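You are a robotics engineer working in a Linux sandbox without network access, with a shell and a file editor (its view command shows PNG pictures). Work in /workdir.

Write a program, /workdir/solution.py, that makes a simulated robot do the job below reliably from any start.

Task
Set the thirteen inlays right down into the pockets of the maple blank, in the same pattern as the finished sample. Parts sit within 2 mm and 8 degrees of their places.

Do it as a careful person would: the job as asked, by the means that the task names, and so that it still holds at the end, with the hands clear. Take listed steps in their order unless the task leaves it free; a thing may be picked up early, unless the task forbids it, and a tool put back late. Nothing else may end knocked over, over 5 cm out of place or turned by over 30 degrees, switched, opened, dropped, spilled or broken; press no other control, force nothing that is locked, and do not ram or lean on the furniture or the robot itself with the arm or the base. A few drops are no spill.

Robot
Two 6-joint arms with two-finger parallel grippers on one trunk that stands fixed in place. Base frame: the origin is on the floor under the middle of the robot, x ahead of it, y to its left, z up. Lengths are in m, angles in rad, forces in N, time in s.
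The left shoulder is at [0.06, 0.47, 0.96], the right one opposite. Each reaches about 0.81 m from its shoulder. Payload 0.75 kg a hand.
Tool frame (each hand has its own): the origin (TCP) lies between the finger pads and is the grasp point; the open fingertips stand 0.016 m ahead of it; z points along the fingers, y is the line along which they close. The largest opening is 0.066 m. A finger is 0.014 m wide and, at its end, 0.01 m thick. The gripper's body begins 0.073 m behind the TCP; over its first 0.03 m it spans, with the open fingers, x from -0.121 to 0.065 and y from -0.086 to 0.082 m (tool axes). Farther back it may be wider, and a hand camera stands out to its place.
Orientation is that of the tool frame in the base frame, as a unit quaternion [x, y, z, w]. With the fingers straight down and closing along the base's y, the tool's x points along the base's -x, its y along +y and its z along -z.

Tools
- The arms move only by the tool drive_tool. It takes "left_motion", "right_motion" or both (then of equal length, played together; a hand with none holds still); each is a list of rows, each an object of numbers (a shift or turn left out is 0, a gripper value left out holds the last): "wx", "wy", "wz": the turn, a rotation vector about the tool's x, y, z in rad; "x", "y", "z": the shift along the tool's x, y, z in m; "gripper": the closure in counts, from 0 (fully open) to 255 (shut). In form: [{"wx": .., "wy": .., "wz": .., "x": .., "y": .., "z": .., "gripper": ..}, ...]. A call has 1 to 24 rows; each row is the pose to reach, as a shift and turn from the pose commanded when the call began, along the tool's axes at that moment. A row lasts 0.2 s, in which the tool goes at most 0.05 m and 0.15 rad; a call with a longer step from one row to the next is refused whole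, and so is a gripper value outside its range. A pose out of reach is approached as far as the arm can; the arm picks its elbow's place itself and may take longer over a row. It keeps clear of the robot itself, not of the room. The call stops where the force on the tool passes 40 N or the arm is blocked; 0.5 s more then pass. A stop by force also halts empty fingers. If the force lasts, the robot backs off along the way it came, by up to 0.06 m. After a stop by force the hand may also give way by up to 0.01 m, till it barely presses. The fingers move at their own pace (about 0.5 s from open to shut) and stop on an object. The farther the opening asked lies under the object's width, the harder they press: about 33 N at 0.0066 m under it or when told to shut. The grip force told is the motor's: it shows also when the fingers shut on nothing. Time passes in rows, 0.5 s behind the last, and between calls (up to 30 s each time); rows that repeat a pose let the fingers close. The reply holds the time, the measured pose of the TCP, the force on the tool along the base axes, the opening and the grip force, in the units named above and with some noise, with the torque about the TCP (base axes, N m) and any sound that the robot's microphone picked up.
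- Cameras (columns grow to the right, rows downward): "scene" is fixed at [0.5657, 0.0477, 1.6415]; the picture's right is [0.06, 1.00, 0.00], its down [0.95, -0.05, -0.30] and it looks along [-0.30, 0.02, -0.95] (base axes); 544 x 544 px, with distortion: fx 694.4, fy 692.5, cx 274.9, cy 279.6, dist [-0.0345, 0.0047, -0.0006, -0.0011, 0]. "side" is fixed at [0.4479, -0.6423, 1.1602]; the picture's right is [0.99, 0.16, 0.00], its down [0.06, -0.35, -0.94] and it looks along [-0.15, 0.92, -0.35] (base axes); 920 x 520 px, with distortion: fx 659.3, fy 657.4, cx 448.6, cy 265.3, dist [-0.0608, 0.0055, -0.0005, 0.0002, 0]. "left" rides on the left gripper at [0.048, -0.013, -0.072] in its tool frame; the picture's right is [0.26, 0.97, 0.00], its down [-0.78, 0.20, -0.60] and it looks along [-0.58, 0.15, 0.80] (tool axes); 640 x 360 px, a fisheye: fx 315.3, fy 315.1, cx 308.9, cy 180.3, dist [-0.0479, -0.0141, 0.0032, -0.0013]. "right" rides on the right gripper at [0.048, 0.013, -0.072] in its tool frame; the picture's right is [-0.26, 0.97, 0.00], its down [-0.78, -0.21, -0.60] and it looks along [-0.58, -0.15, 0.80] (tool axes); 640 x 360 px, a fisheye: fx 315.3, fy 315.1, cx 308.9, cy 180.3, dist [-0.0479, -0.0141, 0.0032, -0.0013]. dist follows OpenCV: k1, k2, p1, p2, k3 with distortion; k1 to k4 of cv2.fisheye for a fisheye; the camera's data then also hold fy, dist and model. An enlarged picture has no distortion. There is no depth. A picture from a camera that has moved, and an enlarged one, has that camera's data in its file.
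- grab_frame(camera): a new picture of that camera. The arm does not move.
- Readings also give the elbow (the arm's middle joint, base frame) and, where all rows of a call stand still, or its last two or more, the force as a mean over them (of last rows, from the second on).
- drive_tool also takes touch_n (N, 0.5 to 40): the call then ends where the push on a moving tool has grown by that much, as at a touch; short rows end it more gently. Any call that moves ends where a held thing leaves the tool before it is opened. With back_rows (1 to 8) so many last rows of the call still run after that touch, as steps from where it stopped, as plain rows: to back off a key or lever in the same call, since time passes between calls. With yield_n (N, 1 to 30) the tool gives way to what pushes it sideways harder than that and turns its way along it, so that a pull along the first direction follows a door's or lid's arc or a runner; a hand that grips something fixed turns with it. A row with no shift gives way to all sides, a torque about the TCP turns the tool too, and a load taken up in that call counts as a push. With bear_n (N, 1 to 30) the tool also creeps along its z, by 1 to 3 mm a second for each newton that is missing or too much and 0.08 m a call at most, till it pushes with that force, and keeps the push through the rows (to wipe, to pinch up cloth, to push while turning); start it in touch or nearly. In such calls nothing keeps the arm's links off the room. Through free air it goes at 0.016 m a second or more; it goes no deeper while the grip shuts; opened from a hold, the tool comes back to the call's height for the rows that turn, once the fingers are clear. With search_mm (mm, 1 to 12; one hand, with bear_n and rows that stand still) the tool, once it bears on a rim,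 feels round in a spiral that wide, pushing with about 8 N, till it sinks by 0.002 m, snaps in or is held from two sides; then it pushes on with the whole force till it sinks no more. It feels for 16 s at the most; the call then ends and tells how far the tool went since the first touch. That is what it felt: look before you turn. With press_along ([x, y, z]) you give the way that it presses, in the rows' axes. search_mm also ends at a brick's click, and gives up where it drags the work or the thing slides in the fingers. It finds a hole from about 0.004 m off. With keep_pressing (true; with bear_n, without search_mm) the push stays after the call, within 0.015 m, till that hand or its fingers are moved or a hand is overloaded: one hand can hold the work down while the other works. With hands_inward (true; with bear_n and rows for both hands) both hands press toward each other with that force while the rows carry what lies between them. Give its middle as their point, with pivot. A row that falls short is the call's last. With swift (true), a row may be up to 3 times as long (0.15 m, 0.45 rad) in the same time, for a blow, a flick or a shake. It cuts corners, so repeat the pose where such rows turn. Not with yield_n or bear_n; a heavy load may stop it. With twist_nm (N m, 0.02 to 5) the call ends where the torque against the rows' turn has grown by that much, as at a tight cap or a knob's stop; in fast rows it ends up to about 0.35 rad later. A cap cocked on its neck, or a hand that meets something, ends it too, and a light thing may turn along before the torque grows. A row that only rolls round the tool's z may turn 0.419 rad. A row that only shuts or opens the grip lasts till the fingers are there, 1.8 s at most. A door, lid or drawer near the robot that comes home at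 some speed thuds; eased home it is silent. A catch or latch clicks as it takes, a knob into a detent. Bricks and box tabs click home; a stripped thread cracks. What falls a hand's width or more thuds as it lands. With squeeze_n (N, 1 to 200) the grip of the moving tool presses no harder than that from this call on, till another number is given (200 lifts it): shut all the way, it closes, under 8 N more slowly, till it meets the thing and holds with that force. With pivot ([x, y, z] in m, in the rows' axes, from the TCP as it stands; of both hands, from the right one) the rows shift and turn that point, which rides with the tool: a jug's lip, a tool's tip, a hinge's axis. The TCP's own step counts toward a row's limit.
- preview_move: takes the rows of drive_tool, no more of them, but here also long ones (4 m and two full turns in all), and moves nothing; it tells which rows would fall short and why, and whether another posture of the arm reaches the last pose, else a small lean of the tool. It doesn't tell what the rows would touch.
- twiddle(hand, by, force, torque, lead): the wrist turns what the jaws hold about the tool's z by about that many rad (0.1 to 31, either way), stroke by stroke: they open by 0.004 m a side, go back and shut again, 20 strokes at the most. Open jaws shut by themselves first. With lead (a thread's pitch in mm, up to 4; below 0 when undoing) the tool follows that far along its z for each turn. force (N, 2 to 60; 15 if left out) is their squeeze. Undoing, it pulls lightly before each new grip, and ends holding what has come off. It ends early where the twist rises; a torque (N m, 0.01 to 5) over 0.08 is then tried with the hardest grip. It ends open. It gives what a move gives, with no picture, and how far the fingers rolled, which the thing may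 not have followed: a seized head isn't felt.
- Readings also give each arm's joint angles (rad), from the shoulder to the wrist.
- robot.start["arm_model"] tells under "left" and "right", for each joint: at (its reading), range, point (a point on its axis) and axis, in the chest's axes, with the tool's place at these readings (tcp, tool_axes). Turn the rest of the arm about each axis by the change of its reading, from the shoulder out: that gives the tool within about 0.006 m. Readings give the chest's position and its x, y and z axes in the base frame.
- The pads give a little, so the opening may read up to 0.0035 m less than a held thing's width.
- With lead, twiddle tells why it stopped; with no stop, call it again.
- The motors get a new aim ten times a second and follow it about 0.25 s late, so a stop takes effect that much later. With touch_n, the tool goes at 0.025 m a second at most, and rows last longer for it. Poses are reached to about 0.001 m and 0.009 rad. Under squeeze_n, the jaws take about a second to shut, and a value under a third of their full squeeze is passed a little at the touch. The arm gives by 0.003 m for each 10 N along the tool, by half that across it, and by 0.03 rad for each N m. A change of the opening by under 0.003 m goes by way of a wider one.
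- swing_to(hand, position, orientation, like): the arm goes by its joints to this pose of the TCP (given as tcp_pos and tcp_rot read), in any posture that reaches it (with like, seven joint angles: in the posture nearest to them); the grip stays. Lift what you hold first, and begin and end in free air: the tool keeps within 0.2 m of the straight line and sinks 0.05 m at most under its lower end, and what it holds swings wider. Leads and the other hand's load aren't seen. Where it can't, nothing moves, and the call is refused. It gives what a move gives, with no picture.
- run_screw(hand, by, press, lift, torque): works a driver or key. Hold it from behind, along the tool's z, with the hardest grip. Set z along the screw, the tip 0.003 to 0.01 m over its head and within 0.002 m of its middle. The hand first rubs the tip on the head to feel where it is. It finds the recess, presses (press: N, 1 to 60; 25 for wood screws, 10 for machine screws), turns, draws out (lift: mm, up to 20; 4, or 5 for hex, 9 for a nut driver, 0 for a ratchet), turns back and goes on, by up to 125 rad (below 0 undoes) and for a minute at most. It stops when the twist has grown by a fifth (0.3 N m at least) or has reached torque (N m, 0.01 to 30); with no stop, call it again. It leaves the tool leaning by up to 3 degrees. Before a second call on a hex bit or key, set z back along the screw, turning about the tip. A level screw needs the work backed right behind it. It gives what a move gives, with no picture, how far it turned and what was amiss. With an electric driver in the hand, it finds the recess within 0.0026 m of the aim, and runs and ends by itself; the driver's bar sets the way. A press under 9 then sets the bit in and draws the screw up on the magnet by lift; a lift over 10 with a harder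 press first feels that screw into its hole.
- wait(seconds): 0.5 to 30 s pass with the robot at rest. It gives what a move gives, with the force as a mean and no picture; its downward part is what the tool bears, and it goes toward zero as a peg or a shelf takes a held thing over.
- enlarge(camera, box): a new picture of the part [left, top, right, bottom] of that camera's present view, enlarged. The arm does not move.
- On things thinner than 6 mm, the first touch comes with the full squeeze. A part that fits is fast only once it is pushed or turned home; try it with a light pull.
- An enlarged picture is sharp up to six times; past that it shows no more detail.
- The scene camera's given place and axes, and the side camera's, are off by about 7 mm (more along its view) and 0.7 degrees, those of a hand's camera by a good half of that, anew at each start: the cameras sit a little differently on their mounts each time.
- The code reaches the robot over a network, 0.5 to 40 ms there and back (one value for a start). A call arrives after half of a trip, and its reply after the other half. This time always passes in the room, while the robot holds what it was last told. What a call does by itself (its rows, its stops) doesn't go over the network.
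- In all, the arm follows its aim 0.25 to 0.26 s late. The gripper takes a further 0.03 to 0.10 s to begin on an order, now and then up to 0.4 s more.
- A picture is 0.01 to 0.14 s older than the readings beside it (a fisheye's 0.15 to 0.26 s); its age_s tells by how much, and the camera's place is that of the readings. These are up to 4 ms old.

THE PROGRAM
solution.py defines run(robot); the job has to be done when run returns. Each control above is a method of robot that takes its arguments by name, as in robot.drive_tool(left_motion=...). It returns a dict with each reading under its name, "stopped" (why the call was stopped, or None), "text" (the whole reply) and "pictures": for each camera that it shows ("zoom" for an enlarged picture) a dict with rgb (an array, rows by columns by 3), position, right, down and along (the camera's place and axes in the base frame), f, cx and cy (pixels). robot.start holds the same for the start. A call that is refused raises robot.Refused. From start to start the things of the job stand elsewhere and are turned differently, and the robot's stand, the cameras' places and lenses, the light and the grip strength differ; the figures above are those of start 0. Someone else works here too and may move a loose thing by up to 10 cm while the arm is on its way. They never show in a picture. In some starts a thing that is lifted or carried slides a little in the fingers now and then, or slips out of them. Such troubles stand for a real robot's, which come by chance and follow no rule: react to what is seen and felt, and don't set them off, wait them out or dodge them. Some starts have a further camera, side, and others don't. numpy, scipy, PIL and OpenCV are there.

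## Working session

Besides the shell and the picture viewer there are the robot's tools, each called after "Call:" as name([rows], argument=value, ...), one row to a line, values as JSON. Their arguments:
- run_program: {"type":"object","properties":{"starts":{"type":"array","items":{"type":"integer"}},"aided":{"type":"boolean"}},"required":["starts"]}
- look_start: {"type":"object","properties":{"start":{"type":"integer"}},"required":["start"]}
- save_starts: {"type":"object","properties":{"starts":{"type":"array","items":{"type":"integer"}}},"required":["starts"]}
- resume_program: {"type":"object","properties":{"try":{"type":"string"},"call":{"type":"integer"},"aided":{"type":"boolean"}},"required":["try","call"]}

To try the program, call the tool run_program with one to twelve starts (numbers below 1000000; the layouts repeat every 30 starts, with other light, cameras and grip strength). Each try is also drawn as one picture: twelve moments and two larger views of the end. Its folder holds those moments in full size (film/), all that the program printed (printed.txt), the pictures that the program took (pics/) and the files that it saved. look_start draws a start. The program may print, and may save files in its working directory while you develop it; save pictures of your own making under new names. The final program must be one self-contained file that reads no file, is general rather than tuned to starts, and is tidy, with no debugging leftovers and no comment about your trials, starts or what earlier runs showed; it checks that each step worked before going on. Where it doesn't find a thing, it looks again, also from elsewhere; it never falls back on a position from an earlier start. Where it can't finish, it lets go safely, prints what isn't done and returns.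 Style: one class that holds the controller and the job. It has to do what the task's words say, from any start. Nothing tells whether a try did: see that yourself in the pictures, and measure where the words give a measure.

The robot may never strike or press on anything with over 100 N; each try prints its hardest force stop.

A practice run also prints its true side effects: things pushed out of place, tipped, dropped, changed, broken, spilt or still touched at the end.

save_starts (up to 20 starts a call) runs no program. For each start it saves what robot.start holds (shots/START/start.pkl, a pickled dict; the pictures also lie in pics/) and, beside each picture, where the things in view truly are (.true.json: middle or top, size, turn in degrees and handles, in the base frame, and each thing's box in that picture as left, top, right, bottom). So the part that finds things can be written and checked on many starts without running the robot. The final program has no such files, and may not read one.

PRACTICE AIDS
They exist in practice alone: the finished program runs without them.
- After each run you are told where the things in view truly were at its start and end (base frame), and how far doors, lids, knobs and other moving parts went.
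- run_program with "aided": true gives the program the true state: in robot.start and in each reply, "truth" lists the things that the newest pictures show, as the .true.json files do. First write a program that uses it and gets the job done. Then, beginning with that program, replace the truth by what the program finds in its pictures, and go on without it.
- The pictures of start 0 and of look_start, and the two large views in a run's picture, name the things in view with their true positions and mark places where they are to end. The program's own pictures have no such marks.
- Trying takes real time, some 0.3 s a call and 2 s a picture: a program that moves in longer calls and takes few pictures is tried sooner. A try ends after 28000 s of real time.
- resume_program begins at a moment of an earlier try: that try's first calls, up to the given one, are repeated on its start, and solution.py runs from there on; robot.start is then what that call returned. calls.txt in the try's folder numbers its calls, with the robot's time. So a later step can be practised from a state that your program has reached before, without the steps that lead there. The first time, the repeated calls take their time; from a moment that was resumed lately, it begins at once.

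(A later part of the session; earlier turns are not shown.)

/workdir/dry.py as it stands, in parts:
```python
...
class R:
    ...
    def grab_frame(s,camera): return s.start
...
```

View /tmp/m.png

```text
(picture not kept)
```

```bash
cd /workdir && sed -n 420,830p src/m_job.py
```

```text
        image = (1 - 2 * np.max([paint(picture, colour) for colour in HUES], 0)) * picture.free
        places = [] if self.sample is None else [(self.sample, (0.015, 0.015), np.arange(-3, 4))]
        places.append((shift(0.11, 0, SAMPLE_HEIGHT - BLANK_HEIGHT) @ self.blank, (0.065, 0.12), np.arange(-25, 26)))
        for frame, search, turns in places:
            score, at = match_row(picture, image, frame, search, turns * DEG)
            if score > 0.23:
                if not self.earlier and self.sample is not None and np.abs(gap(self.sample, at)[:2]).max() > 16 * MM:
                    self.colours = [None] * len(POCKETS)
                self.sample = at
                return True
        return False

    def read_sample(self, picture):
        """Reads the colours of those inlays of the sample that the picture shows."""
        if not self.find_sample(picture):
            return
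        tints = [paint(picture, colour, 0.8) for colour in COLOURS]
        for k, (_, pocket) in enumerate(POCKETS):
            spots = pixels(picture, carry(self.sample @ pocket, np.c_[ring(1.5 * MM, 8), np.zeros(8)]))
            if inside(picture, spots).all() and sample(picture.free.astype(np.float32), spots).min() > 0.9:
                shares = np.array([sample(tint, spots).mean() for tint in tints])
                if shares.max() > 0.7 and shares.sum() - shares.max() < 0.3:
                    self.colours[k] = COLOURS[shares.argmax()]

    def learn_pattern(self):
        def targets():
            for k in (3, 9, 1, 11, 6, 0, 12, 4, 8):
                if None in self.colours[max(k - 2, 0):k + 3]:
                    guess = shift(0.11, 0, 0.02) @ self.blank if self.sample is None else self.sample
                    yield carry(guess, POCKETS[k][1][:3, 3])

        pictures = []
        for picture in self.sweep(targets):
            self.read_sample(picture)
            pictures.append(picture)
            if None not in self.colours:
                return pictures[0]
        raise Mishap('the pattern of the sample cannot be read')

    def kind(self, pocket):
        return self.colours[pocket], POCKETS[pocket][0]

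    def find_board(self, picture):
        """Finds the felt board as the place where its outline holds the most white."""
        lab, frame = picture.lab, shift(-0.1, 0, BOARD_HEIGHT - BLANK_HEIGHT) @ self.bench
        white = ((np.hypot(lab[..., 1], lab[..., 2]) < 14) & (lab[..., 0] > 0.75 * np.percentile(lab[..., 0], 97)))
        template = np.pad(np.ones((38, 177), np.float32), 4, constant_values=-2)
        score, at = match_row(picture, white.astype(np.float32), frame, (0.12, 0.12), np.arange(-30, 31) * DEG,
                              template=template)
        if score > 0.4:
            self.board = at

    def ground(self, picture, pixel):
        """Where a loose inlay seen at this pixel would be, and how the ground is there: see find_inlays."""
        place = on_plane(picture, pixel, BLANK_HEIGHT + THICKNESS / 2)
        if (np.abs(carry(inverse(self.blank), place)[:2]) < [21 * MM, 160 * MM]).all():
            taken = any(np.linalg.norm(place - self.seat(k)[:3, 3]) < 12 * MM for k in self.done)
            return None if taken else place, None
        place = on_plane(picture, pixel, BOARD_HEIGHT + THICKNESS / 2)
        if self.floor_at(place) != BOARD_HEIGHT:
            place = on_plane(picture, pixel, TABLE + THICKNESS / 2)
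        if hidden(place[None], picture.at[:3, 3], self.fixtures(), 2.5 * MM)[0]:
            return None, None
        steps = np.c_[ring(19 * MM, 48), np.zeros(48)]
        rises = np.array([self.floor_at(place + step) for step in steps]) - self.floor_at(place)
        downhill = None if self.board is None or rises.max() > 10 * MM else unit(-rises @ steps)
        x, y, _ = carry(inverse(self.bench), place)
        return place if -0.2 < x < 0.2 and -0.29 < y < 0.31 else None, downhill

    def rest_on_floor(self, inlay, eye):
        """Slides a found inlay along the line of sight till it touches what it lies on; returns whether it can."""
        solid, ray = SOLIDS[inlay.shape], inlay.pose[:3, 3] - eye
        corners = carry(inlay.pose, solid.corners)
        floor = self.floor_at(inlay.pose[:3, 3] if inlay.resting else corners[corners[:, 2].argmin()])
        if not inlay.resting:
            floor = TABLE if floor == BOARD_HEIGHT else floor - 0.8 * POCKET_DEPTH * (floor == BLANK_HEIGHT)
        inlay.pose = shift(ray * (floor - lowest(inlay.shape, inlay.pose)) / ray[2]) @ inlay.pose
        height_sd, tilt_sd = (0.7 * MM, 0.5 * DEG) if inlay.resting else (2 * MM, 5 * DEG)
        inlay.variance = in_frame(scatter([3 * MM, 3 * MM, height_sd], [tilt_sd, tilt_sd, 4 * DEG]), inlay.pose[:3, :3])
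        if floor > BOARD_HEIGHT:
            return self.floor_at(inlay.pose[:3, 3]) == BLANK_HEIGHT
        return min(clearance(*body, carry(inlay.pose, solid.points)).min() for body in self.fixtures()) > -4 * MM

    def note_inlays(self, picture, near=None, radius=np.inf):
        """Finds the loose inlays in a picture, or those near a point, and brings the list of them up to date."""
        def ground(pixel):
            place, downhill = self.ground(picture, pixel)
            far = place is not None and near is not None and np.linalg.norm((place - near)[:2]) > radius
            return None if far else place, downhill

        kinds = sorted({self.kind(k) for k in range(len(POCKETS)) if k not in self.done})
        found = [inlay for inlay in find_inlays(picture, kinds, ground) if self.rest_on_floor(inlay, picture.at[:3, 3])]
        found = [inlay for inlay in found
                 if not any(self.colours[k] == inlay.colour and clashing(self.set_inlay(k), inlay) for k in self.done)]
        self.loose = found + [old for old in self.loose if not any(clashing(old, new) for new in found)]
        return found

    def presume(self, colour, shape, at, support):
        """Notes a loose inlay that has not been seen there, but should be there."""
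        self.loose.append(Record(colour=colour, shape=shape, pose=at, support=support, resting=False,
                                 variance=scatter(2 * MM, 5 * DEG)))
        return self.loose[-1]

    def forget(self, inlay):
        self.loose = [other for other in self.loose if other is not inlay]

    def setbacks_with(self, inlay):
        """How often such an inlay could not be found, reached or gripped at this place."""
        return sum(alike(inlay, other) for other in self.setbacks)

    def candidates(self, kind):
        """The likeliest loose inlays of a kind and the empty pockets for them, both from right to left."""
        pockets = [k for k in range(len(POCKETS)) if k not in self.done and self.kind(k) == kind]
        inlays = [inlay for inlay in self.loose if kind_of(inlay) == kind and self.setbacks_with(inlay) < MOST_SETBACKS]
        inlays.sort(key=lambda inlay: 0.25 * self.setbacks_with(inlay) - inlay.support)
        return sorted(inlays[:len(pockets)], key=lambda inlay: inlay.pose[1, 3]), pockets

    def lacking(self):
        """The kinds of which fewer loose inlays are known, and not in doubt, than there are empty pockets."""
        kinds = [self.kind(k) for k in self.open_pockets()]
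        known = [kind_of(inlay) for inlay in self.loose if not self.setbacks_with(inlay)]
        return {kind for kind in kinds if known.count(kind) < kinds.count(kind)}

    def survey(self, overview):
        """Lists the loose inlays anew; where the overview shows too few, those seen before are kept in mind."""
        former, self.loose = self.loose, []
        self.note_inlays(overview)
        lacking = self.lacking()
        for old in former:
            if kind_of(old) in lacking and not any(alike(old, new) for new in self.loose):
                old.support = 0.4
                self.loose.append(old)

    def search(self):
        """Looks the bench over with the hands, from another side each time, till no inlay is lacking."""
        self.searches += 1
        self.survey(self.overview())
        swing = (0.6, 0, 1.2, -1.2)[self.searches % 4]
        for y, xs in ((0.15, (-0.15, -0.04, 0.06)), (0, (0.06, -0.04, -0.15)), (-0.15, (-0.15, -0.04, 0.06))):
            for x in xs:
                if self.lacking():
                    target = carry(self.bench, [x, y, TABLE - BLANK_HEIGHT])
                    self.note_inlays(self.view(target, 0.22, 0.3, heading=swing - 5 * y, lean=0)[1])

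    # ------------------------------------------------------------ planning

    def rate(self, maps, arm, hands, widths, extra, ceilings=np.inf):
        """A cost for each hand pose, with the fingers opening by extra from a width; infinite from its ceiling on."""
        tilts, eye = slant(hands), hands[:, 2, :3] @ unit(arm.mount[:3, 3])
        costs = 0.7 * tilts ** 2 + 3 * hands[:, 2, 1] ** 2 + 2 * np.maximum(0.6 - eye, 0) ** 2
        costs[(tilts > 64 * DEG) | (costs >= ceilings)] = np.inf
        if np.isfinite(costs).any():
            costs[np.isfinite(costs)] += self.effort(arm, hands[np.isfinite(costs)])
        costs[costs >= ceilings] = np.inf
        for width in np.unique(widths[np.isfinite(costs)]):
            chosen = np.flatnonzero(np.isfinite(costs) & (widths == width))
            for part in np.array_split(chosen, 1 + len(chosen) // 200):
                costs[part] += crowding(maps, hands[part], width, width + extra)
        return costs

    def best_hand(self, maps, hands, tolls, width, extra):
        """The arm and the hand pose, of these, that cost the least."""
        costs = {side: self.rate(maps, arm, hands, np.full(len(hands), width), extra) + tolls + 0.2 * arm.parked
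                 for side, arm in self.arms.items()}
        side = min(costs, key=lambda side: costs[side].min())
        if np.isinf(costs[side].min()):
            raise Mishap('no hand gets at the blank there')
        return self.arms[side], hands[costs[side].argmin()]

    def deliveries(self, maps, arm, shape, grasps, goals, known=None):
        """For each grasp, the cheapest way to one of the goals, or the known one: its cost and the inlay's pose."""
        count = len(grasps.hands)
        best = known or Record(costs=np.full(count, np.inf), poses=np.zeros((count, 4, 4)), goals=np.full(count, None))
        ks, spins = pairings(range(count), range(len(SYMMETRIES[shape])))
        for goal in sorted((goal for goal in goals if np.isfinite(goal.cost)), key=lambda goal: goal.cost):
            upright = goal.at @ SYMMETRIES[shape][spins]
            for tip in goal.tips:
                poses = tipped(shape, upright, (upright @ grasps.hands[ks])[:, :3, 1], tip) if tip else upright
                toll = goal.cost + 4 * tip ** 2
                costs = toll + self.rate(maps, arm, shift(0, 0, 1 * MM) @ poses @ grasps.hands[ks], grasps.widths[ks],
                                         2.5 * MM, best.costs[ks] - toll)
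                rows = costs.reshape(-1, count).argmin(0) * count + np.arange(count)
                better = costs[rows] < best.costs
                best.costs[better], best.poses[better] = costs[rows][better], poses[rows][better]
                best.goals[better] = goal
        return best

    def best_pick(self, maps, shape, at, onward):
        """The cheapest way to take up an inlay that lies so, given each arm's deliveries."""
        grasps, best = GRASPS[shape], Record(cost=np.inf)
        for side, ways in onward.items():
            arm, tolls = self.arms[side], ways.costs + grasps.costs + 0.1 * self.arms[side].parked
            spins, ks = pairings(range(len(SYMMETRIES[shape])), np.flatnonzero(tolls < best.cost))
            for roll in np.array([0, 12, -12, 22, -22]) * DEG if len(ks) else ():
                hands = at @ SYMMETRIES[shape][spins] @ grasps.hands[ks] @ about('x', roll)
                costs = tolls[ks] + grasps.roll_prices[ks] * roll ** 2
                costs += self.rate(maps, arm, hands, grasps.widths[ks], 8 * MM, best.cost - costs)
                row = costs.argmin()
                if costs[row] < best.cost:
                    k = ks[row]
                    best = Record(cost=costs[row], arm=arm, hand=hands[row], spin=SYMMETRIES[shape][spins[row]],
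                                  grasp=grasps.hands[k], width=grasps.widths[k], goal=ways.goals[k],
                                  end=ways.poses[k].copy())
        return best

    def resting_places(self, maps, shape, lying=None, cost=0.0):
        """Goals where an inlay can be set down with room round it: flat, or lying as in that pose."""
        x, y = pairings(np.arange(-0.17, -0.05, 0.005), np.arange(-0.2, 0.2, 0.005))
        places = carry(self.bench, np.c_[x, y, np.zeros(len(x))])
        cells = tuple(np.round((places[:, :2] - MAP_CORNER) / MM).astype(int).T)
        board, table = (ndimage.distance_transform_edt(np.abs(maps[0] - level) < 0.1 * MM)[cells] * MM
                        for level in (BOARD_HEIGHT - 1 * MM, TABLE))
        merits = np.minimum(np.maximum(board, table), 30 * MM) - 6 * MM * (table > 0) - 0.06 * np.abs(places[:, 1])
        spots = []
        for k in np.argsort(-merits)[:400]:
            if len(spots) < 3 and all(np.linalg.norm((places[k] - spot)[:2]) > 0.05 for spot in spots):
                spots.append(places[k])
        if lying is None:
            tips = min(TOPPLING[shape] - 14 * DEG, 28 * DEG) * np.array([0, 0.5, -0.5, 1, -1])
            attitude, yaws = pose(), np.arange(0, 360 / len(SPINS[shape]), 20)
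        else:
            attitude, yaws, tips = pose(lying[:3, :3]), np.arange(0, 360, 30), [0]
        return [Record(at=laid(shape, shift(spot) @ about('z', yaw * DEG) @ attitude, self.floor_at(spot)), tips=tips,
                       cost=cost, pocket=None) for spot in spots for yaw in yaws]

    def seat_goals(self, pocket):
        """Goals in a pocket: upright or, at a cost, a little tilted, which lets the arm reach farther."""
        shape, entries = POCKETS[pocket][0], [(np.zeros(3), 0.0)]
        for axis, sign in ((0, 1), (0, -1), (1, -1)):
            entries += [(SEATS[pocket][axis, :3] * sign * angle, 0.8 + 40 * angle ** 2)
                        for angle in np.array([5, 9, 12, 16]) * DEG
                        if OUTLINES[shape][:, 1 - axis].max() * np.sin(angle) < 2.4 * MM]
        return [Record(at=self.seat(pocket) @ in_pocket(shape, tilt), tilt=tilt, tips=[0], cost=cost, pocket=pocket)
                for tilt, cost in entries]

    def plan(self, inlay, pocket):
        """How to take an inlay up, and where to: to its pocket, or first to a place where it can be taken anew."""
        shape, maps, goals, onward = inlay.shape, self.room(inlay), self.seat_goals(pocket), {}
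        on_side = inlay.resting and abs(inlay.pose[2, 2]) < 0.5
        for enough, lying in ((2.5, None), (7 if on_side else np.inf, inlay.pose), (np.inf, None)):
            onward = {side: self.deliveries(maps, arm, shape, GRASPS[shape], goals, onward.get(side))
                      for side, arm in self.arms.items()}
            best = self.best_pick(maps, shape, inlay.pose, onward)
            if best.cost <= enough:
                return best
            goals = self.resting_places(maps, shape, lying)
            for goal in goals:
                goal.cost = 1.2 + self.best_pick(maps, shape, goal.at, onward).cost

    def clearing(self, inlay):
        """How to take an inlay up and lay it aside: flat or, at a cost, as it lies."""
        shape, maps = inlay.shape, self.room(inlay)
        goals = self.resting_places(maps, shape) + self.resting_places(maps, shape, inlay.pose, 3)
        onward = {side: self.deliveries(maps, arm, shape, GRASPS[shape], goals) for side, arm in self.arms.items()}
        return self.best_pick(maps, shape, inlay.pose, onward)

    def blocking_neighbour(self, inlay):
        """The pocket whose inlay has to come out again to free one that has strayed next to it, if there is one."""
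        done, options = self.done, [(self.clearing(inlay).cost + self.setbacks_with(inlay) - 1.5, None)]
        for k in done:
            if options[0][0] > 0 and apart(self.set_inlay(k), inlay) < 35 * MM:
                self.done = done - {k}
                options.append((self.clearing(inlay).cost + 0.3 * self.clearing(self.set_inlay(k)).cost, k))
        self.done = done
        return min(options, key=lambda option: option[0])[1]

    def order_pockets(self):
        """Settles which of each two neighbouring pockets is filled first, so that the fingers have the most room."""
        def cost(pocket, filled):
            shape, maps = POCKETS[pocket][0], self.room(filled=filled)
            return min(50, *((self.deliveries(maps, arm, shape, GRASPS[shape], self.seat_goals(pocket)).costs
                              + GRASPS[shape].costs).min() for arm in self.arms.values()))

        orders = {True: (0.0, [])}
        for pocket in range(len(POCKETS)):
            options = {later: [(total + cost(pocket, filled), earlier + [filled])
                               for first, (total, earlier) in orders.items()
                               for filled in [[pocket - 1] * (not first) + [pocket + 1] * later]]
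                       for later in (False, True)[:len(POCKETS) - pocket]}
            orders = {later: min(ways) for later, ways in options.items()}
        self.earlier = orders[False][1]

    def next_task(self):
        """A pocket whose turn it is, an inlay for it and a plan; awkward inlays wait till there is more room.

        An inlay that seems out of reach still gets a closer look before a pocket is filled out of turn.
        """
        pockets, best = self.open_pockets(), Record(cost=np.inf)
        tolls = {k: self.failures[k] + OUT_OF_TURN * len(set(self.earlier[k]) & set(pockets)) for k in pockets}
        for pocket in sorted(pockets, key=tolls.get):
            inlays, alternatives = self.candidates(self.kind(pocket))
            if len(inlays) == len(alternatives) and self.failures[pocket] < 2:
                inlays = [inlays[alternatives.index(pocket)]]
            for inlay in inlays if best.cost > tolls[pocket] + 4 else ():
                plan = self.plan(inlay, pocket)
                cost = min(plan.cost, 0.8 * OUT_OF_TURN) + tolls[pocket] + 3 * self.setbacks_with(inlay)
                if cost < best.cost:
                    best = Record(cost=cost, pocket=pocket, inlay=inlay, plan=plan)
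        return best

    def open_pockets(self):
        return [k for k in range(len(POCKETS)) if k not in self.done and self.failures[k] < MOST_FAILURES]

    # ------------------------------------------------------------ handling an inlay

    def inspect(self, inlay, plan):
        """Looks closely at a loose inlay, from several sides till two sightings agree, and returns it as found anew."""
        arms, heading, attempt, sightings = None, 0, self.setbacks_with(inlay), [inlay]
        if np.isfinite(plan.cost):
            arms, heading = [plan.arm], np.arctan2(-plan.hand[1, 0], -plan.hand[0, 0])
        for count, swing in enumerate(np.roll([0, 0.8, -0.8, 1.5, -1.5], -2 * attempt)[:4]):
            place = sightings[-1].pose[:3, 3]
            _, picture = self.view(place, 0.135, 0.1, arms, heading + swing)
            found = [other for other in self.note_inlays(picture, place, 0.035) if kind_of(other) == kind_of(inlay)]
            if found:
                sightings.append(min(found, key=lambda other: apart(other, inlay) - 0.05 * other.support))
                if any(unlike(inlay.shape, old.pose, sightings[-1].pose) < 12 * DEG for old in sightings[:-1]):
                    sightings[1:] = sightings[-1:]
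                    break
            elif count and len(sightings) == 1 and attempt % 2 and inlay.support > 0.6:
                self.loose = [inlay] + [other for other in self.loose if not clashing(other, inlay)]
                return inlay
            elif count and len(sightings) == 1:
                self.forget(inlay)
                raise Mishap(f'the {name(inlay)} is not where it was seen')
        best = max(sightings[1:], key=lambda other: other.merit / other.count)
        self.loose = [best] + [other for other in self.loose if other is not inlay and not clashing(other, best)]
        if on_blank(best):
            self.fathom(best)
        return best

    def fathom(self, inlay):
        """Finds how deep a stray inlay has sunk into the blank's pockets, by looking at it from two sides."""
        inlay.variance = scatter(3 * MM, 5 * DEG)
        for heading in (0.9, -0.9):
            arm, picture = self.view(inlay.pose[:3, 3], 0.135, 0.12, heading=heading, lean=15 * DEG)
            self.refit_loose(arm, picture, inlay, 7 * MM)

    def refit_loose(self, arm, picture, inlay, reach):
        """Corrects a loose inlay's pose, against the blank if it lies on that; returns whether it is seen."""
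        slack, bottom = 0.4 * reach, -np.inf
        if on_blank(inlay):
            at, pocket = inverse(self.blank) @ inlay.pose, self.pocket_near(inlay.pose[:3, 3])
            block(picture, [(SOLIDS[inlay.shape], inlay.pose)])
            if self.fit_blank(arm, picture, pocket, 4 * MM):
                inlay.pose, slack = self.blank @ at, 0.6 * MM
            picture.bodies[-1:], bottom = self.seated(self.done), BLANK_HEIGHT - 1 * MM
        variance = inlay.variance + in_frame(scatter([slack, slack, 0], [0, 0, 1.5 * DEG]), inlay.pose[:3, :3])
        fit = refit_inlay(picture, inlay, inlay.pose, variance, reach, bottom)
        if fit.support < 0.65:
            starts = [shift(*aside, 0) @ inlay.pose for aside in ((0, 0), *ring(0.6 * reach, 6))]
            fit = max([fit] + [refit_inlay(picture, inlay, start, variance, 0, bottom) for start in starts],
                      key=lambda other: other.merit)
        if fit.support > 0.5:
            inlay.pose, inlay.variance = fit.pose, fit.variance
        return fit.support > 0.5

    def track(self, arm, inlay, reach):
        """Looks at the inlay that the hand is about to take, and corrects its pose."""
        picture = self.look(arm, inlay.pose[:3, 3], 0.11 if on_blank(inlay) else 0.06)
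        if not self.refit_loose(arm, picture, inlay, reach):
            raise Mishap(f'the {name(inlay)} is not under the hand')

    def pick(self, inlay, plan):
        """Comes down over an inlay by sight, grips it and lifts it."""
        if np.isinf(plan.cost):
            raise Mishap(f'the {name(inlay)} cannot be reached')
        arm, relative = plan.arm, inverse(inlay.pose) @ plan.hand
        opening = self.widest_opening(self.room(inlay), plan.hand, plan.width, np.array([8, 11, 14]) * MM)
        self.travel(arm, backed_off(plan.hand, 16 * MM), opening=opening)
        self.track(arm, inlay, 6 * MM)
        self.settle(arm, backed_off(inlay.pose @ relative, 9 * MM), 2 * MM)
        for _ in range(3):
            self.settle(arm, inlay.pose @ relative, 1.6 * MM, 0.8 * MM)
            self.track(arm, inlay, 3 * MM)
            miss = gap(inlay.pose @ relative, self.hand(arm))
            if np.linalg.norm(miss[:2]) < 2.2 * MM and abs(miss[2]) < 1.2 * MM:
                break
        self.set_fingers(arm, 0, squeeze_n=SQUEEZE)
        if abs(arm.opening + PAD_GIVE - plan.width) > 2.2 * MM:
            self.set_fingers(arm, max(opening, arm.opening + 6 * MM))
            raise Mishap(f'the fingers did not close on the {name(inlay)} as they should')
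        in_pads = twist(inverse(self.hand(arm)) @ inlay.pose @ plan.spin @ plan.grasp) * [1, 0, 1, 0, 1, 0]
        at = untwist(in_pads) @ inverse(plan.grasp)
        arm.held = Record(colour=inlay.colour, shape=inlay.shape, width=plan.width, at=at, gripped=at, first=at)
        self.forget(inlay)
        self.withdraw(arm, 12 * MM)

    def refit_held(self, arm, picture):
        """Measures how the inlay sits in the fingers, where it may have slid or turned; returns whether it is seen."""
        held, hand = arm.held, self.hand(arm)
        variance = scatter([1 * MM, 0.2 * MM, 1 * MM], [0.7 * DEG, 1.5 * DEG, 1.5 * DEG])
        variance = in_frame(variance, held.gripped[:3, :3])
        sight = unit((held.at[:3, 3] - arm.mount[:3, 3]) * [1, 0, 1])

        def worth(fit):
            """A fit's merit less a price for turning and, as a dot's size tells little, for a dot's depth."""
            change = gap(held.gripped, inverse(hand) @ fit.pose)
            depth = abs(change[:3] @ sight) * (held.shape == 'dot')
            return fit.merit - fit.count * (0.9 * np.linalg.norm(change[3:]) + 50 * depth)

        fit = refit_inlay(picture, held, hand @ held.gripped, variance, 0)
        if fit.support < 0.7 or np.linalg.norm(gap(hand @ held.gripped, fit.pose)[:3]) > 1.2 * MM:
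            guesses = [hand @ moved(held.gripped, np.r_[sight * ahead * MM, 0, angle * DEG, 0])
                       for ahead in (0, 4, -4) for angle in (0, 10, -10, 22, -22)]
            slid = max((refit_inlay(picture, held, guess, 9 * variance, 7 * MM) for guess in guesses), key=worth)
            if worth(slid) > worth(fit) + 0.1 * fit.count and slid.support > 0.6:
                fit, held.gripped = slid, inverse(hand) @ slid.pose
        if fit.support > 0.45:
            held.at = inverse(hand) @ fit.pose
        return fit.support > 0.45
```

```bash
cd /workdir && cp solution.py final_032.py && sed -n 830,1010p src/m_job.py
```

```text
        return fit.support > 0.45

    def best_delivery(self, arm, goals):
        """The cheapest way to bring the inlay, as it sits in the fingers now, to one of the goals."""
        held = arm.held
        grasp = Record(hands=inverse(held.at)[None], widths=np.array([held.width]))
        ways = self.deliveries(self.room(), arm, held.shape, grasp, goals)
        return Record(cost=ways.costs[0], end=ways.poses[0], goal=ways.goals[0])

    def let_go(self, arm):
        """Opens the fingers as far as there is room, and lifts the hand off."""
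        width, arm.held = max(arm.held.width, arm.opening), None
        self.set_fingers(arm, self.widest_opening(self.room(), self.hand(arm), width, np.array([3, 5, 8, 12]) * MM))
        self.withdraw(arm, 14 * MM)

    def set_down(self, arm, end=None):
        """Sets the held inlay down in that pose, or else wherever that is easy."""
        held = arm.held
        if end is None:
            way = self.best_delivery(arm, self.resting_places(self.room(), held.shape))
            end = way.end
            if np.isinf(way.cost):
                spot = self.resting_places(self.room(), held.shape)[0].at[:3, 3]
                end = leaning(spot, -np.arctan2(SHOULDERS[arm.side][1], spot[0]), 0.3) @ held.at
                end = laid(held.shape, end, self.floor_at(spot) + 3 * MM)
        floor, hand, self.unchecked = lowest(held.shape, end), end @ inverse(held.at), None
        self.travel(arm, shift(0, 0, 18 * MM) @ hand)
        self.refit_held(arm, self.look(arm, carry(self.hand(arm), held.at[:3, 3]), 0.06))
        hand = laid(held.shape, hand @ held.at, floor) @ inverse(held.at)
        self.settle(arm, shift(0, 0, 4 * MM) @ hand, 2 * MM)
        self.follow(arm, self.line(arm, shift(0, 0, -1 * MM) @ hand, 2 * MM), free=False)
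        self.let_go(arm)
        return self.presume(held.colour, held.shape, end, 0.7)

    def lay_aside(self, inlay):
        plan = self.clearing(inlay)
        self.pick(inlay, plan)
        self.set_down(plan.arm, plan.end)

    def slide_blank(self, near, across):
        """Takes the blank by its sides, near a point if it can, and slides it across the bench by this much."""
        width, along = np.ptp(BLANK_TOP[:, 0]), carry(inverse(self.blank), near)[1]
        grips = np.array([leaning([0, y, -8 * MM], heading, lean) for y in np.arange(-6, 7) * 26 * MM
                          for heading in (-np.pi / 2, np.pi / 2) for lean in np.arange(-6, 9) * 6 * DEG])
        arm, hand = self.best_hand(self.room(), self.blank @ grips, 8 * np.abs(grips[:, 1, 3] - along / 2),
                                   width + 4 * MM, 12 * MM)
        relative, pocket = inverse(self.blank) @ hand, self.pocket_near(hand[:3, 3])
        self.travel(arm, shift(0, 0, 24 * MM) @ hand, opening=width + 18 * MM)
        self.require_blank(arm, self.look(arm, hand[:3, 3], 0.14), pocket, 5 * MM)
        self.settle(arm, self.blank @ relative, 2 * MM)
        try:
            self.set_fingers(arm, 0, squeeze_n=SQUEEZE)
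            start, way = self.hand(arm), self.blank[:3, 0]
            if abs(arm.opening + PAD_GIVE - width) > 3 * MM:
                raise Mishap('the fingers did not close on the blank as they should')
            end = shift(way * (across + np.sign(across) * SLIDING_LAG)) @ start
            self.follow(arm, self.line(arm, end, 3 * MM), free=False)
            self.assume_blank(shift(way * (gap(start, self.hand(arm))[:3] @ way)) @ self.blank)
        finally:
            self.set_fingers(arm, width + 18 * MM)
        self.withdraw(arm, 25 * MM)
        self.overview()
        if not self.sight_blank(arm, pocket, 0.03, 8 * DEG):
            raise Mishap('the blank is not where it was slid to')

    def make_room(self, inlay, pocket, plan):
        """Slides the blank a little if that frees an inlay which it hems in; returns whether it did."""
        bystanders = [carry(other.pose, SOLIDS[other.shape].corners) for other in self.loose
                      if not on_blank(other) and (other is inlay or not self.setbacks_with(other))]
        maps = height_maps(bystanders + [carry(self.sample, SAMPLE_BODY.corners)])
        blank, options = self.blank, [(plan.cost - 1.5, 0.0)]
        for across in BLANK_SLIDES - carry(inverse(self.bench), blank[:3, 3])[0]:
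            passed = np.array([blank @ shift(across * share, 0, -6 * MM) for share in (0.5, 1)])
            if abs(across) > 10 * MM and intrusion(maps, passed, BASE_EDGES.points)[1].max() <= 0:
                self.state[24:26] = passed[1, :2, 3]
                options.append((self.plan(inlay, pocket).cost + 30 * abs(across), across))
        self.state[24:26], across = blank[:2, 3], min(options, key=lambda option: option[0])[1]
        if across:
            self.slide_blank(inlay.pose[:3, 3], across)
        return bool(across)

    def off_seat(self, arm, pocket):
        """How far the held inlay's lower face is from the pocket's floor."""
        return foot(self.hand(arm) @ arm.held.at) - foot(self.seat(pocket))

    def sight_pocket(self, arm, pocket, reach, clear=True):
        """Measures the blank and, if it is clear of that, the held inlay; returns how far it is from its seat."""
        held = arm.held
        picture = self.look(arm, carry(self.hand(arm), held.at[:3, 3]) - self.off_seat(arm, pocket) / 2, 0.125)
        if clear and not self.refit_held(arm, picture):
            raise Mishap(f'the {name(held)} is not seen in the fingers')
        block(picture, [(SOLIDS[held.shape], self.hand(arm) @ held.at)])
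        self.require_blank(arm, picture, pocket, reach)
        return self.off_seat(arm, pocket)

    def require_blank(self, arm, picture, pocket, reach):
        if not any(self.fit_blank(arm, picture, pocket, span) for span in (reach, 3 * reach)):
            raise Mishap('the blank is not where it was')

    def choose_hook(self, arm, way, tried):
        """The corner to enter by: one toward the arm, for which the hand has room, and not one that has just failed."""
        held, goal = arm.held, way.goal
        seat, grip = self.seat(goal.pocket), inverse(goal.at) @ way.end @ inverse(held.at)
        away = outward(arm.side, seat) @ seat[:3, :3]
        hooks = HOOKS[held.shape] + [Record(tilt=goal.tilt, down=np.zeros(3), pull=np.zeros(3), cost=2)]
        poses = np.vstack([way_in(held.shape, hook, goal.tilt, 0, [1, 6, 13]) for hook in hooks])
        hands = seat @ shift(2 * MM * UP) @ poses @ grip
        costs = self.rate(self.room(), arm, hands, np.full(len(hands), held.width), 0)
        costs = [0.5 * min(cost, 50) + hook.cost + 0.6 * (hook.down + unit(hook.pull)) @ away + (hook.pull @ away > 0)
                 + 0.7 * sum(hook.down @ other.down > 0.9 for other in tried)
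                 for hook, cost in zip(hooks, costs.reshape(-1, 3).max(1))]
        return hooks[np.argmin(costs)]

    def enter(self, arm, way, hook, aim):
        """Holds the inlay over its pocket by sight, and leads it in with a little twisting of the wrist."""
        held, pocket = arm.held, way.goal.pocket
        spin = inverse(way.goal.at) @ way.end
        poses = way_in(held.shape, hook, way.goal.tilt, aim @ self.seat(pocket)[:3, :3]) @ spin
        hands = self.seat(pocket) @ poses @ inverse(held.at)
        for _ in range(3):
            self.follow(arm, self.line(arm, backed_off(hands[0], 3 * MM))[:-1] + self.run_up(arm, hands[0]))
            self.sight_pocket(arm, pocket, 4 * MM)
            hands = self.seat(pocket) @ poses @ inverse(held.at)
            if np.linalg.norm(gap(hands[0], self.hand(arm))[:3]) < 3.5 * MM:
                break
        path, rows = np.array([self.posture(arm, hand) for hand in hands]), np.arange(len(hands))
        descent = path[7] - path[1]
        run_up = np.sign(descent) * np.maximum(0.01 - np.abs(descent), 0) * [1, 0, 1, 0, 0, 0]
        path -= np.outer(np.interp(rows, [1, 4.5], [1, 0]), run_up)
        path[:, 5] += np.interp(rows, [6, 7, 19, 21], [0, 2.5, 2.5, 0]) * DEG * np.where(rows % 4 < 2, 1, -1)
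        self.follow(arm, path, free=False)
        self.doubt_blank(1 * MM, 0.3 * DEG)

    def press(self, arm, hand, depths, sway=0.0, drag=np.zeros(3)):
        """Presses down from a pose by these depths in turn, swaying, twisting and at last dragging; then eases off."""
        away = outward(arm.side, hand)
        radius, path = (hand[:3, 3] - SHOULDERS[arm.side]) @ away, []
        for k, depth in enumerate(depths):
            aside = drag * np.clip(3 * k / len(depths) - 1.3, 0, 1) - SLIDE * max(depth, 0) * away
            joints = self.posture(arm, shift(aside - depth * UP) @ hand)
            size = np.clip(min(k, len(depths) - 2 - k) / 2, 0, 1)
            joints[0] += size * sway / radius * np.sin(k * np.pi / 3)
            joints[5] += size * 3 * DEG * (1 if k % 4 < 2 else -1)
            path.append(joints)
        self.follow(arm, path, free=False)
        self.send(arm, [self.posture(arm, shift(0, 0, -2 * MM) @ self.hand(arm)) - SAG] * 2)
        arm.direction = np.zeros(6)
        self.doubt_blank(1 * MM, 0.3 * DEG)

    def insert(self, arm, pocket, end):
        """Brings the held inlay into its pocket and lets it go there; each miss corrects the aim of the next try."""
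        held, aim, tried = arm.held, -1.5 * MM * outward(arm.side, end), []
        self.travel(arm, shift(0, 0, POCKET_DEPTH + 14 * MM) @ end @ inverse(held.at))
        for leeway in np.minimum(1.3 + 0.5 * np.arange(MOST_TRIES), 3) * MM:
            self.sight_pocket(arm, pocket, 5 * MM)
            way = self.best_delivery(arm, self.seat_goals(pocket))
            if way.cost > 12 or np.linalg.norm(gap(held.first, held.at)[3:]) > 14 * DEG:
                raise Mishap(f'the {name(held)} sits badly in the fingers')
            if np.linalg.norm(gap(self.hand(arm) @ held.at, way.end)[3:]) > 0.5:
                self.travel(arm, shift(0, 0, POCKET_DEPTH + 14 * MM) @ way.end @ inverse(held.at))
            tried.append(self.choose_hook(arm, way, tried))
            last, self.unchecked = inverse(self.seat(pocket)) @ way.end, pocket
            deep = 1.7 * MM + 0.6 * (foot(way.end) - foot(self.seat(pocket)))[2]
            self.enter(arm, way, tried[-1], aim)
            off = self.sight_pocket(arm, pocket, 4 * MM, clear=False)
            aside, slid = np.linalg.norm(off[:2]), np.linalg.norm(gap(held.first, held.at)[:3])
            if (off[2] > deep or aside > 1.3 * MM or slid > 2.5 * MM) and off[2] < POCKET_DEPTH and aside < 2.3 * MM:
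                self.press(arm, shift(0, 0, 2 * MM) @ self.seat(pocket) @ last @ inverse(held.at),
                           np.linspace(2, 7, 20) * MM, 1.8 * MM)
                off, deep = self.sight_pocket(arm, pocket, 4 * MM, clear=False), deep + 1.3 * MM
            if off[2] < deep and np.linalg.norm(off[:2]) < leeway:
                return self.let_go(arm)
            aim = aim - 0.35 * off * [1, 1, 0]
            aim *= min(1, 3.5 * MM / np.linalg.norm(aim))
            self.withdraw(arm, 15 * MM)
        raise Mishap(f'the {name(held)} does not go into its pocket')

    # ------------------------------------------------------------ checking the work

    def judge(self, picture, pocket):
        """How the right inlay sits in a pocket, by a picture in which the blank has been fitted."""
```

```bash
cd /workdir && cat > solution.py <<'E'
import numpy as np, cv2
def run(robot):
    s = robot.start
    for k, v in s.items():
        if k not in ('pictures', 'arm_model'):
            print(k, v)
    for cam in ('scene', 'side', 'right'):
        try:
            robot.grab_frame(camera=cam)
        except Exception as e:
            print(e)
E
cat drops.py | head -40
```

```text
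from dev import *
for f in sorted(glob.glob('runs/0[12]*/calls.pkl')):
    if f<'runs/016': continue
    C=[]; h=open(f,'rb')
    while True:
        try: C.append(pickle.load(h))
        except EOFError: break
    for a,c in zip(C,C[1:]):
        if c.get('stopped') and 'left the tool' in c['stopped']:
            t=[x for x in C if x['n']<c['n'] and 'set_fingers' in x['who']] or [c]
            print(f[5:17],c['n'],c['who'][:3],c['side'],c['stopped'][11:17],'of',len(c['rows']),'from',(a['hand'][:3,3]*1e3).round(),'at',(c['hand'][:3,3]*1e3).round(),'o%.1f'%(a['o']*1e3),'sl%.0f'%(slant(c['hand'])/DEG),'since grip %.1f'%(c['t']-t[-1]['t']))
```

Call:
resume_program(try="032_start344", call=260)

```text
start 344: the program ran to its end; ended at 557 s after 3 calls; force stops 0; side effects: inlay is still touched; picture: runs/033_start344/film.png
truly, at the start (base frame, m): red arrow inlay middle [0.524, 0.126, 0.753], turned -100.0 degrees; black dot inlay middle [0.479, 0.1, 0.753], turned 87.0 degrees; teal bar inlay middle [0.559, -0.049, 0.744], turned 172.0 degrees; purple diamond inlay middle [0.481, -0.056, 0.753], turned 101.0 degrees; black bar inlay middle [0.43, 0.22, 0.746], turned 27.0 degrees; red dot inlay middle [0.524, 0.074, 0.753], turned 92.0 degrees; teal lozenge inlay middle [0.423, 0.114, 0.746], turned -155.0 degrees; red dot inlay middle [0.485, -0.163, 0.746], turned 77.0 degrees; black bar inlay middle [0.422, -0.155, 0.746], turned -36.0 degrees; purple diamond inlay middle [0.442, 0.168, 0.748], turned -100.0 degrees; teal bar inlay middle [0.525, 0.022, 0.753], turned -9.0 degrees; black dot inlay middle [0.48, -0.004, 0.753], turned 88.0 degrees; red arrow inlay middle [0.499, 0.215, 0.753], turned -42.0 degrees; orange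 tip clamp middle [0.56, 0.319, 0.773], turned -90.0 degrees; green cue tip middle [0.462, 0.319, 0.761], turned -90.0 degrees; orange tip clamp middle [0.56, 0.373, 0.773], turned -90.0 degrees
truly, at the end (base frame, m): red arrow inlay middle [0.524, 0.126, 0.753], turned -100.0 degrees; black dot inlay middle [0.603, 0.148, 0.789], turned 0.0 degrees; teal bar inlay middle [0.559, -0.049, 0.744], turned 172.0 degrees; purple diamond inlay middle [0.481, -0.056, 0.753], turned 101.0 degrees; black bar inlay middle [0.605, 0.081, 0.792], turned -89.0 degrees; red dot inlay middle [0.525, 0.074, 0.753], turned 92.0 degrees; teal lozenge inlay middle [0.423, 0.114, 0.746], turned -155.0 degrees; red dot inlay middle [0.557, -0.053, 0.83], turned 147.0 degrees; black bar inlay middle [0.603, -0.013, 0.791], turned -90.0 degrees; purple diamond inlay middle [0.603, 0.106, 0.789], turned -90.0 degrees; teal bar inlay middle [0.603, 0.131, 0.789], turned 91.0 degrees; black dot inlay middle [0.48, -0.004, 0.753], turned 88.0 degrees; red arrow inlay middle [0.603, 0.174, 0.789], turned 90.0 degrees; pocketed maple blank middle [0.603, 0.035, 0.764], turned -90.0 degrees; felt-topped inlay board middle [0.503, 0.048, 0.743], turned -89.0 degrees; finished inlay sample middle [0.724, 0.032, 0.774], turned -79.0 degrees
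stopped None
text clock: 557.1
left_tcp_pos: [0.2511, 0.3999, 1.0185]
left_tcp_rot: [-0.002, 1.0, 0.003, -0.006]
left_ft_force: [-0.2, 0.4, -0.8]
left_ft_torque: [0.0, 0.0, -0.03]
left_opening: 0.0401
left_gripper_force: 0.0
left_joint angles: [0.347, -0.501, 0.0, 2.187, 0.0, 1.468, 0.351]
left_elbow: [-0.0254, 0.5009, 1.252]
right_tcp_pos: [0.5561, -0.0546, 0.8503]
right_tcp_rot: [-0.211, 0.947, 0.116, 0.211]
right_ft_force: [-3.4, -2.4, 0.6]
right_ft_torque: [-0.01, 0.02, -0.02]
right_opening: 0.0108
right_gripper_force: 25.6
right_joint angles: [0.693, 0.855, 0.0, 1.005, 0.023, 0.794, 0.239]
right_elbow: [0.2657, -0.2985, 1.1137]
right joints allow a turn about the tool's z of: [2.793, -3.316]
chest position: [0.0005, -0.0002, 0.9603]
chest axes: [[1.0, 0.0, 0.0], [0.0, 1.0, 0.0], [0.0, 0.0, 1.0]]
clock 557.1
left_tcp_pos [0.2511, 0.3999, 1.0185]
left_tcp_rot [-0.002, 1.0, 0.003, -0.006]
left_ft_force [-0.2, 0.4, -0.8]
left_ft_torque [0.0, 0.0, -0.03]
left_opening 0.0401
left_gripper_force 0.0
left_joint angles [0.347, -0.501, 0.0, 2.187, 0.0, 1.468, 0.351]
left_elbow [-0.0254, 0.5009, 1.252]
right_tcp_pos [0.5561, -0.0546, 0.8503]
right_tcp_rot [-0.211, 0.947, 0.116, 0.211]
right_ft_force [-3.4, -2.4, 0.6]
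right_ft_torque [-0.01, 0.02, -0.02]
right_opening 0.0108
right_gripper_force 25.6
right_joint angles [0.693, 0.855, 0.0, 1.005, 0.023, 0.794, 0.239]
right_elbow [0.2657, -0.2985, 1.1137]
right joints allow a turn about the tool's z of [2.793, -3.316]
chest position [0.0005, -0.0002, 0.9603]
chest axes [[1.0, 0.0, 0.0], [0.0, 1.0, 0.0], [0.0, 0.0, 1.0]]
```

```bash
cd /workdir && cp final_032.py solution.py && sed -i "s#runs/0\[12\]\*#runs/0[123]*#" drops.py && python3 drops.py; cat src/b_things.py
```

```text
022_start187 149 ['call', 'set_fingers', 'pick'] right row 1  of 1 from [453. -87. 746.] at [459. -86. 752.] o26.2 sl21 since grip 35.6
022_start204 244 ['call', 'travel', 'set_down'] right row 5  of 24 from [441.  38. 756.] at [443.  37. 831.] o13.6 sl30 since grip 3.0
022_start204 485 ['call', 'withdraw', 'pick'] right row 3  of 3 from [567.  27. 747.] at [566.  25. 745.] o24.5 sl43 since grip 1.3
022_start207 392 ['call', 'travel', 'insert'] left row 10 of 12 from [441. -66. 766.] at [557.  -7. 818.] o11.1 sl36 since grip 3.7
023_start234 411 ['call', 'travel', 'set_down'] right row 8  of 15 from [510. -28. 837.] at [497. -47. 836.] o24.9 sl41 since grip 8.7
027_start287 134 ['call', 'travel', 'insert'] right row 16 of 16 from [ 323. -221.  758.] at [ 501. -109.  807.] o7.1 sl0 since grip 5.0
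027_start292 387 ['call', 'travel', 'insert'] right row 3  of 15 from [613. -14. 801.] at [613. -14. 824.] o6.8 sl43 since grip 2.4
028_start296 110 ['call', 'travel', 'insert'] right row 15 of 15 from [387.  75. 764.] at [ 456. -154.  815.] o13.1 sl19 since grip 5.2
028_start296 424 ['call', 'enter', 'insert'] right row 21 of 23 from [ 454. -157.  808.] at [ 461. -159.  797.] o12.8 sl9 since grip 15.3
028_start298 552 ['call', 'travel', 'set_down'] left row 11 of 13 from [600.  -3. 835.] at [463.  -4. 785.] o13.8 sl25 since grip 10.2
028_start307 568 ['call', 'withdraw', 'pick'] left row 4  of 4 from [605.  96. 794.] at [603.  97. 800.] o11.5 sl16 since grip 1.3
028_start307 674 ['call', 'set_fingers', 'pick'] left row 1  of 1 from [604.  88. 798.] at [606.  88. 796.] o26.7 sl36 since grip 170.9
028_start310 222 ['call', 'travel', 'insert'] left row 8  of 24 from [423.  27. 764.] at [441.  29. 825.] o23.9 sl18 since grip 3.3
028_start314 682 ['call', 'enter', 'insert'] left row 16 of 23 from [601.  66. 806.] at [600.  69. 800.] o10.7 sl33 since grip 26.2
029_start294 1465 ['call', 'enter', 'insert'] right row 15 of 23 from [606. -69. 808.] at [603. -66. 800.] o10.7 sl39 since grip 15.0
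029_start296 607 ['call', 'travel', 'insert'] left row 24 of 24 from [378. 174. 765.] at [451. 118. 824.] o13.1 sl8 since grip 6.8
029_start298 1144 ['call', 'travel', 'set_down'] left row 3  of 13 from [600.  65. 798.] at [599.  65. 842.] o13.2 sl50 since grip 2.5
029_start308 421 ['call', 'travel', 'set_down'] right row 24 of 24 from [607. -29. 795.] at [529.  -2. 787.] o10.7 sl44 since grip 6.6
029_start308 619 ['call', 'set_fingers', 'pick'] left row 1  of 1 from [619.  54. 795.] at [625.  56. 799.] o26.2 sl47 since grip 42.2
029_start310 624 ['call', 'withdraw', 'pick'] left row 3  of 3 from [601.   4. 795.] at [603.   5. 806.] o10.1 sl33 since grip 1.1
029_start310 798 ['call', 'withdraw', 'pick'] left row 4  of 4 from [602.  62. 793.] at [602.  68. 799.] o11.1 sl26 since grip 1.7
029_start322 925 ['call', 'withdraw', 'pick'] left row 4  of 4 from [642.  32. 795.] at [642.  35. 798.] o10.2 sl53 since grip 1.2
029_start322 1171 ['call', 'travel', 'set_down'] left row 1  of 13 from [637.  75. 800.] at [638.  74. 805.] o8.8 sl49 since grip 2.0
029_start322 1272 ['call', 'withdraw', 'pick'] left row 4  of 4 from [649.  73. 795.] at [648.  75. 799.] o21.4 sl45 since grip 1.3
029_start322 1342 ['call', 'travel', 'set_down'] left row 3  of 24 from [661.  22. 798.] at [659.  24. 832.] o24.5 sl56 since grip 2.8
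030_start310 343 ['call', 'travel', 'set_down'] left row 16 of 24 from [601.   5. 798.] at [550.  22. 817.] o10.0 sl32 since grip 5.1
031_start334 172 ['call', 'travel', 'insert'] right row 24 of 24 from [ 428. -122.  765.] at [454. -81. 836.] o10.8 sl12 since grip 6.6
031_start340 243 ['call', 'travel', 'set_down'] right row 1  of 19 from [602. -12. 807.] at [602. -13. 808.] o0.1 sl41 since grip 2.1
# ---------------------------------------------------------------- the things of the job

TABLE, BOARD_HEIGHT, BLANK_HEIGHT, SAMPLE_HEIGHT = 0.740, 0.747, 0.788, 0.808
THICKNESS = 13 * MM
OUTLINES = {
    'dot': ring(6 * MM),
    'bar': rectangle(11 * MM, 4 * MM),
    'diamond': np.array([[9, 0], [0, 14], [-9, 0], [0, -14]]) * MM,
    'lozenge': np.array([[11, -7], [11, 7], [0, 16], [-11, 7], [-11, -7], [0, -16]]) * MM,
    'arrow': np.array([[7, -13], [7, 3], [0, 13], [-7, 3], [-7, -13]]) * MM,
}
SOLIDS = {shape: prism(outline, -THICKNESS / 2, THICKNESS / 2, 0.4 * MM) if shape == 'dot' else
          prism(grown(outline, -0.1 * MM), -THICKNESS / 2, THICKNESS / 2, 0.85 * MM)
          for shape, outline in OUTLINES.items()}
HALF_ROW = [('dot', 29), ('bar', 46), ('diamond', 71), ('bar', 96), ('dot', 113), ('arrow', 139)]
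POCKETS = ([(shape, shift(0, -y * MM, 0) @ about('z', np.pi)) for shape, y in HALF_ROW[::-1]]
           + [('lozenge', pose())] + [(shape, shift(0, y * MM, 0)) for shape, y in HALF_ROW])
POCKET_PLAY = 0.3 * MM
POCKET_DEPTH = 5 * MM
BLANK_TOP = rectangle(19 * MM, 165 * MM)
POCKET_EDGES = [placed(flat_edges(grown(OUTLINES[shape], POCKET_PLAY), 1, 0.03 * MM), at) for shape, at in POCKETS]
BLANK_EDGES = flat_edges(BLANK_TOP, 0, 0.1 * MM, 2 * MM)
BASE_EDGES = placed(flat_edges(rectangle(26.3 * MM, 186 * MM), 0, 0.4 * MM, 2 * MM), shift(0, 0, -38 * MM))
BLANK_EDGES.rim[:], BASE_EDGES.rim[:] = False, False
BLANK_BODY = prism(rectangle(19 * MM, 186 * MM), -38 * MM, 0, step=1.0)
BLANK_BASE = prism(rectangle(27 * MM, 186 * MM), TABLE - BLANK_HEIGHT, -38 * MM, step=1.0)
SEATS = [at @ shift(0, 0, THICKNESS / 2 - POCKET_DEPTH) for _, at in POCKETS]
SAMPLE_BODY = prism(rectangle(24 * MM, 170 * MM), TABLE - SAMPLE_HEIGHT, 0, step=1.0)
BOARD_OUTLINE = rectangle(41 * MM, 180 * MM)
# What else is on the bench (a tray, a vice with a cue, things at the back): spans in x and y from the blank, and top.
NEIGHBOURS = [prism(rectangle(np.ptp(xs) / 2, np.ptp(ys) / 2) + np.mean([xs, ys], 1), TABLE - BLANK_HEIGHT,
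                    top - BLANK_HEIGHT, step=1.0)
              for xs, ys, top in (((-0.17, -0.01), (0.255, 0.56), 0.752), ((-0.17, -0.01), (0.268, 0.56), 0.8),
                                  ((0.003, 0.075), (0.213, 0.56), 0.775), ((0.015, 0.075), (0.25, 0.56), 0.85),
                                  ((0.19, 0.39), (0, 0.6), 0.95))]


def lowest(shape, poses):
    """The height of an inlay's lowest point."""
    solid = SOLIDS[shape]
    return (poses[..., 2, :3] @ solid.corners.T).min(-1) + poses[..., 2, 3] - solid.radius
```

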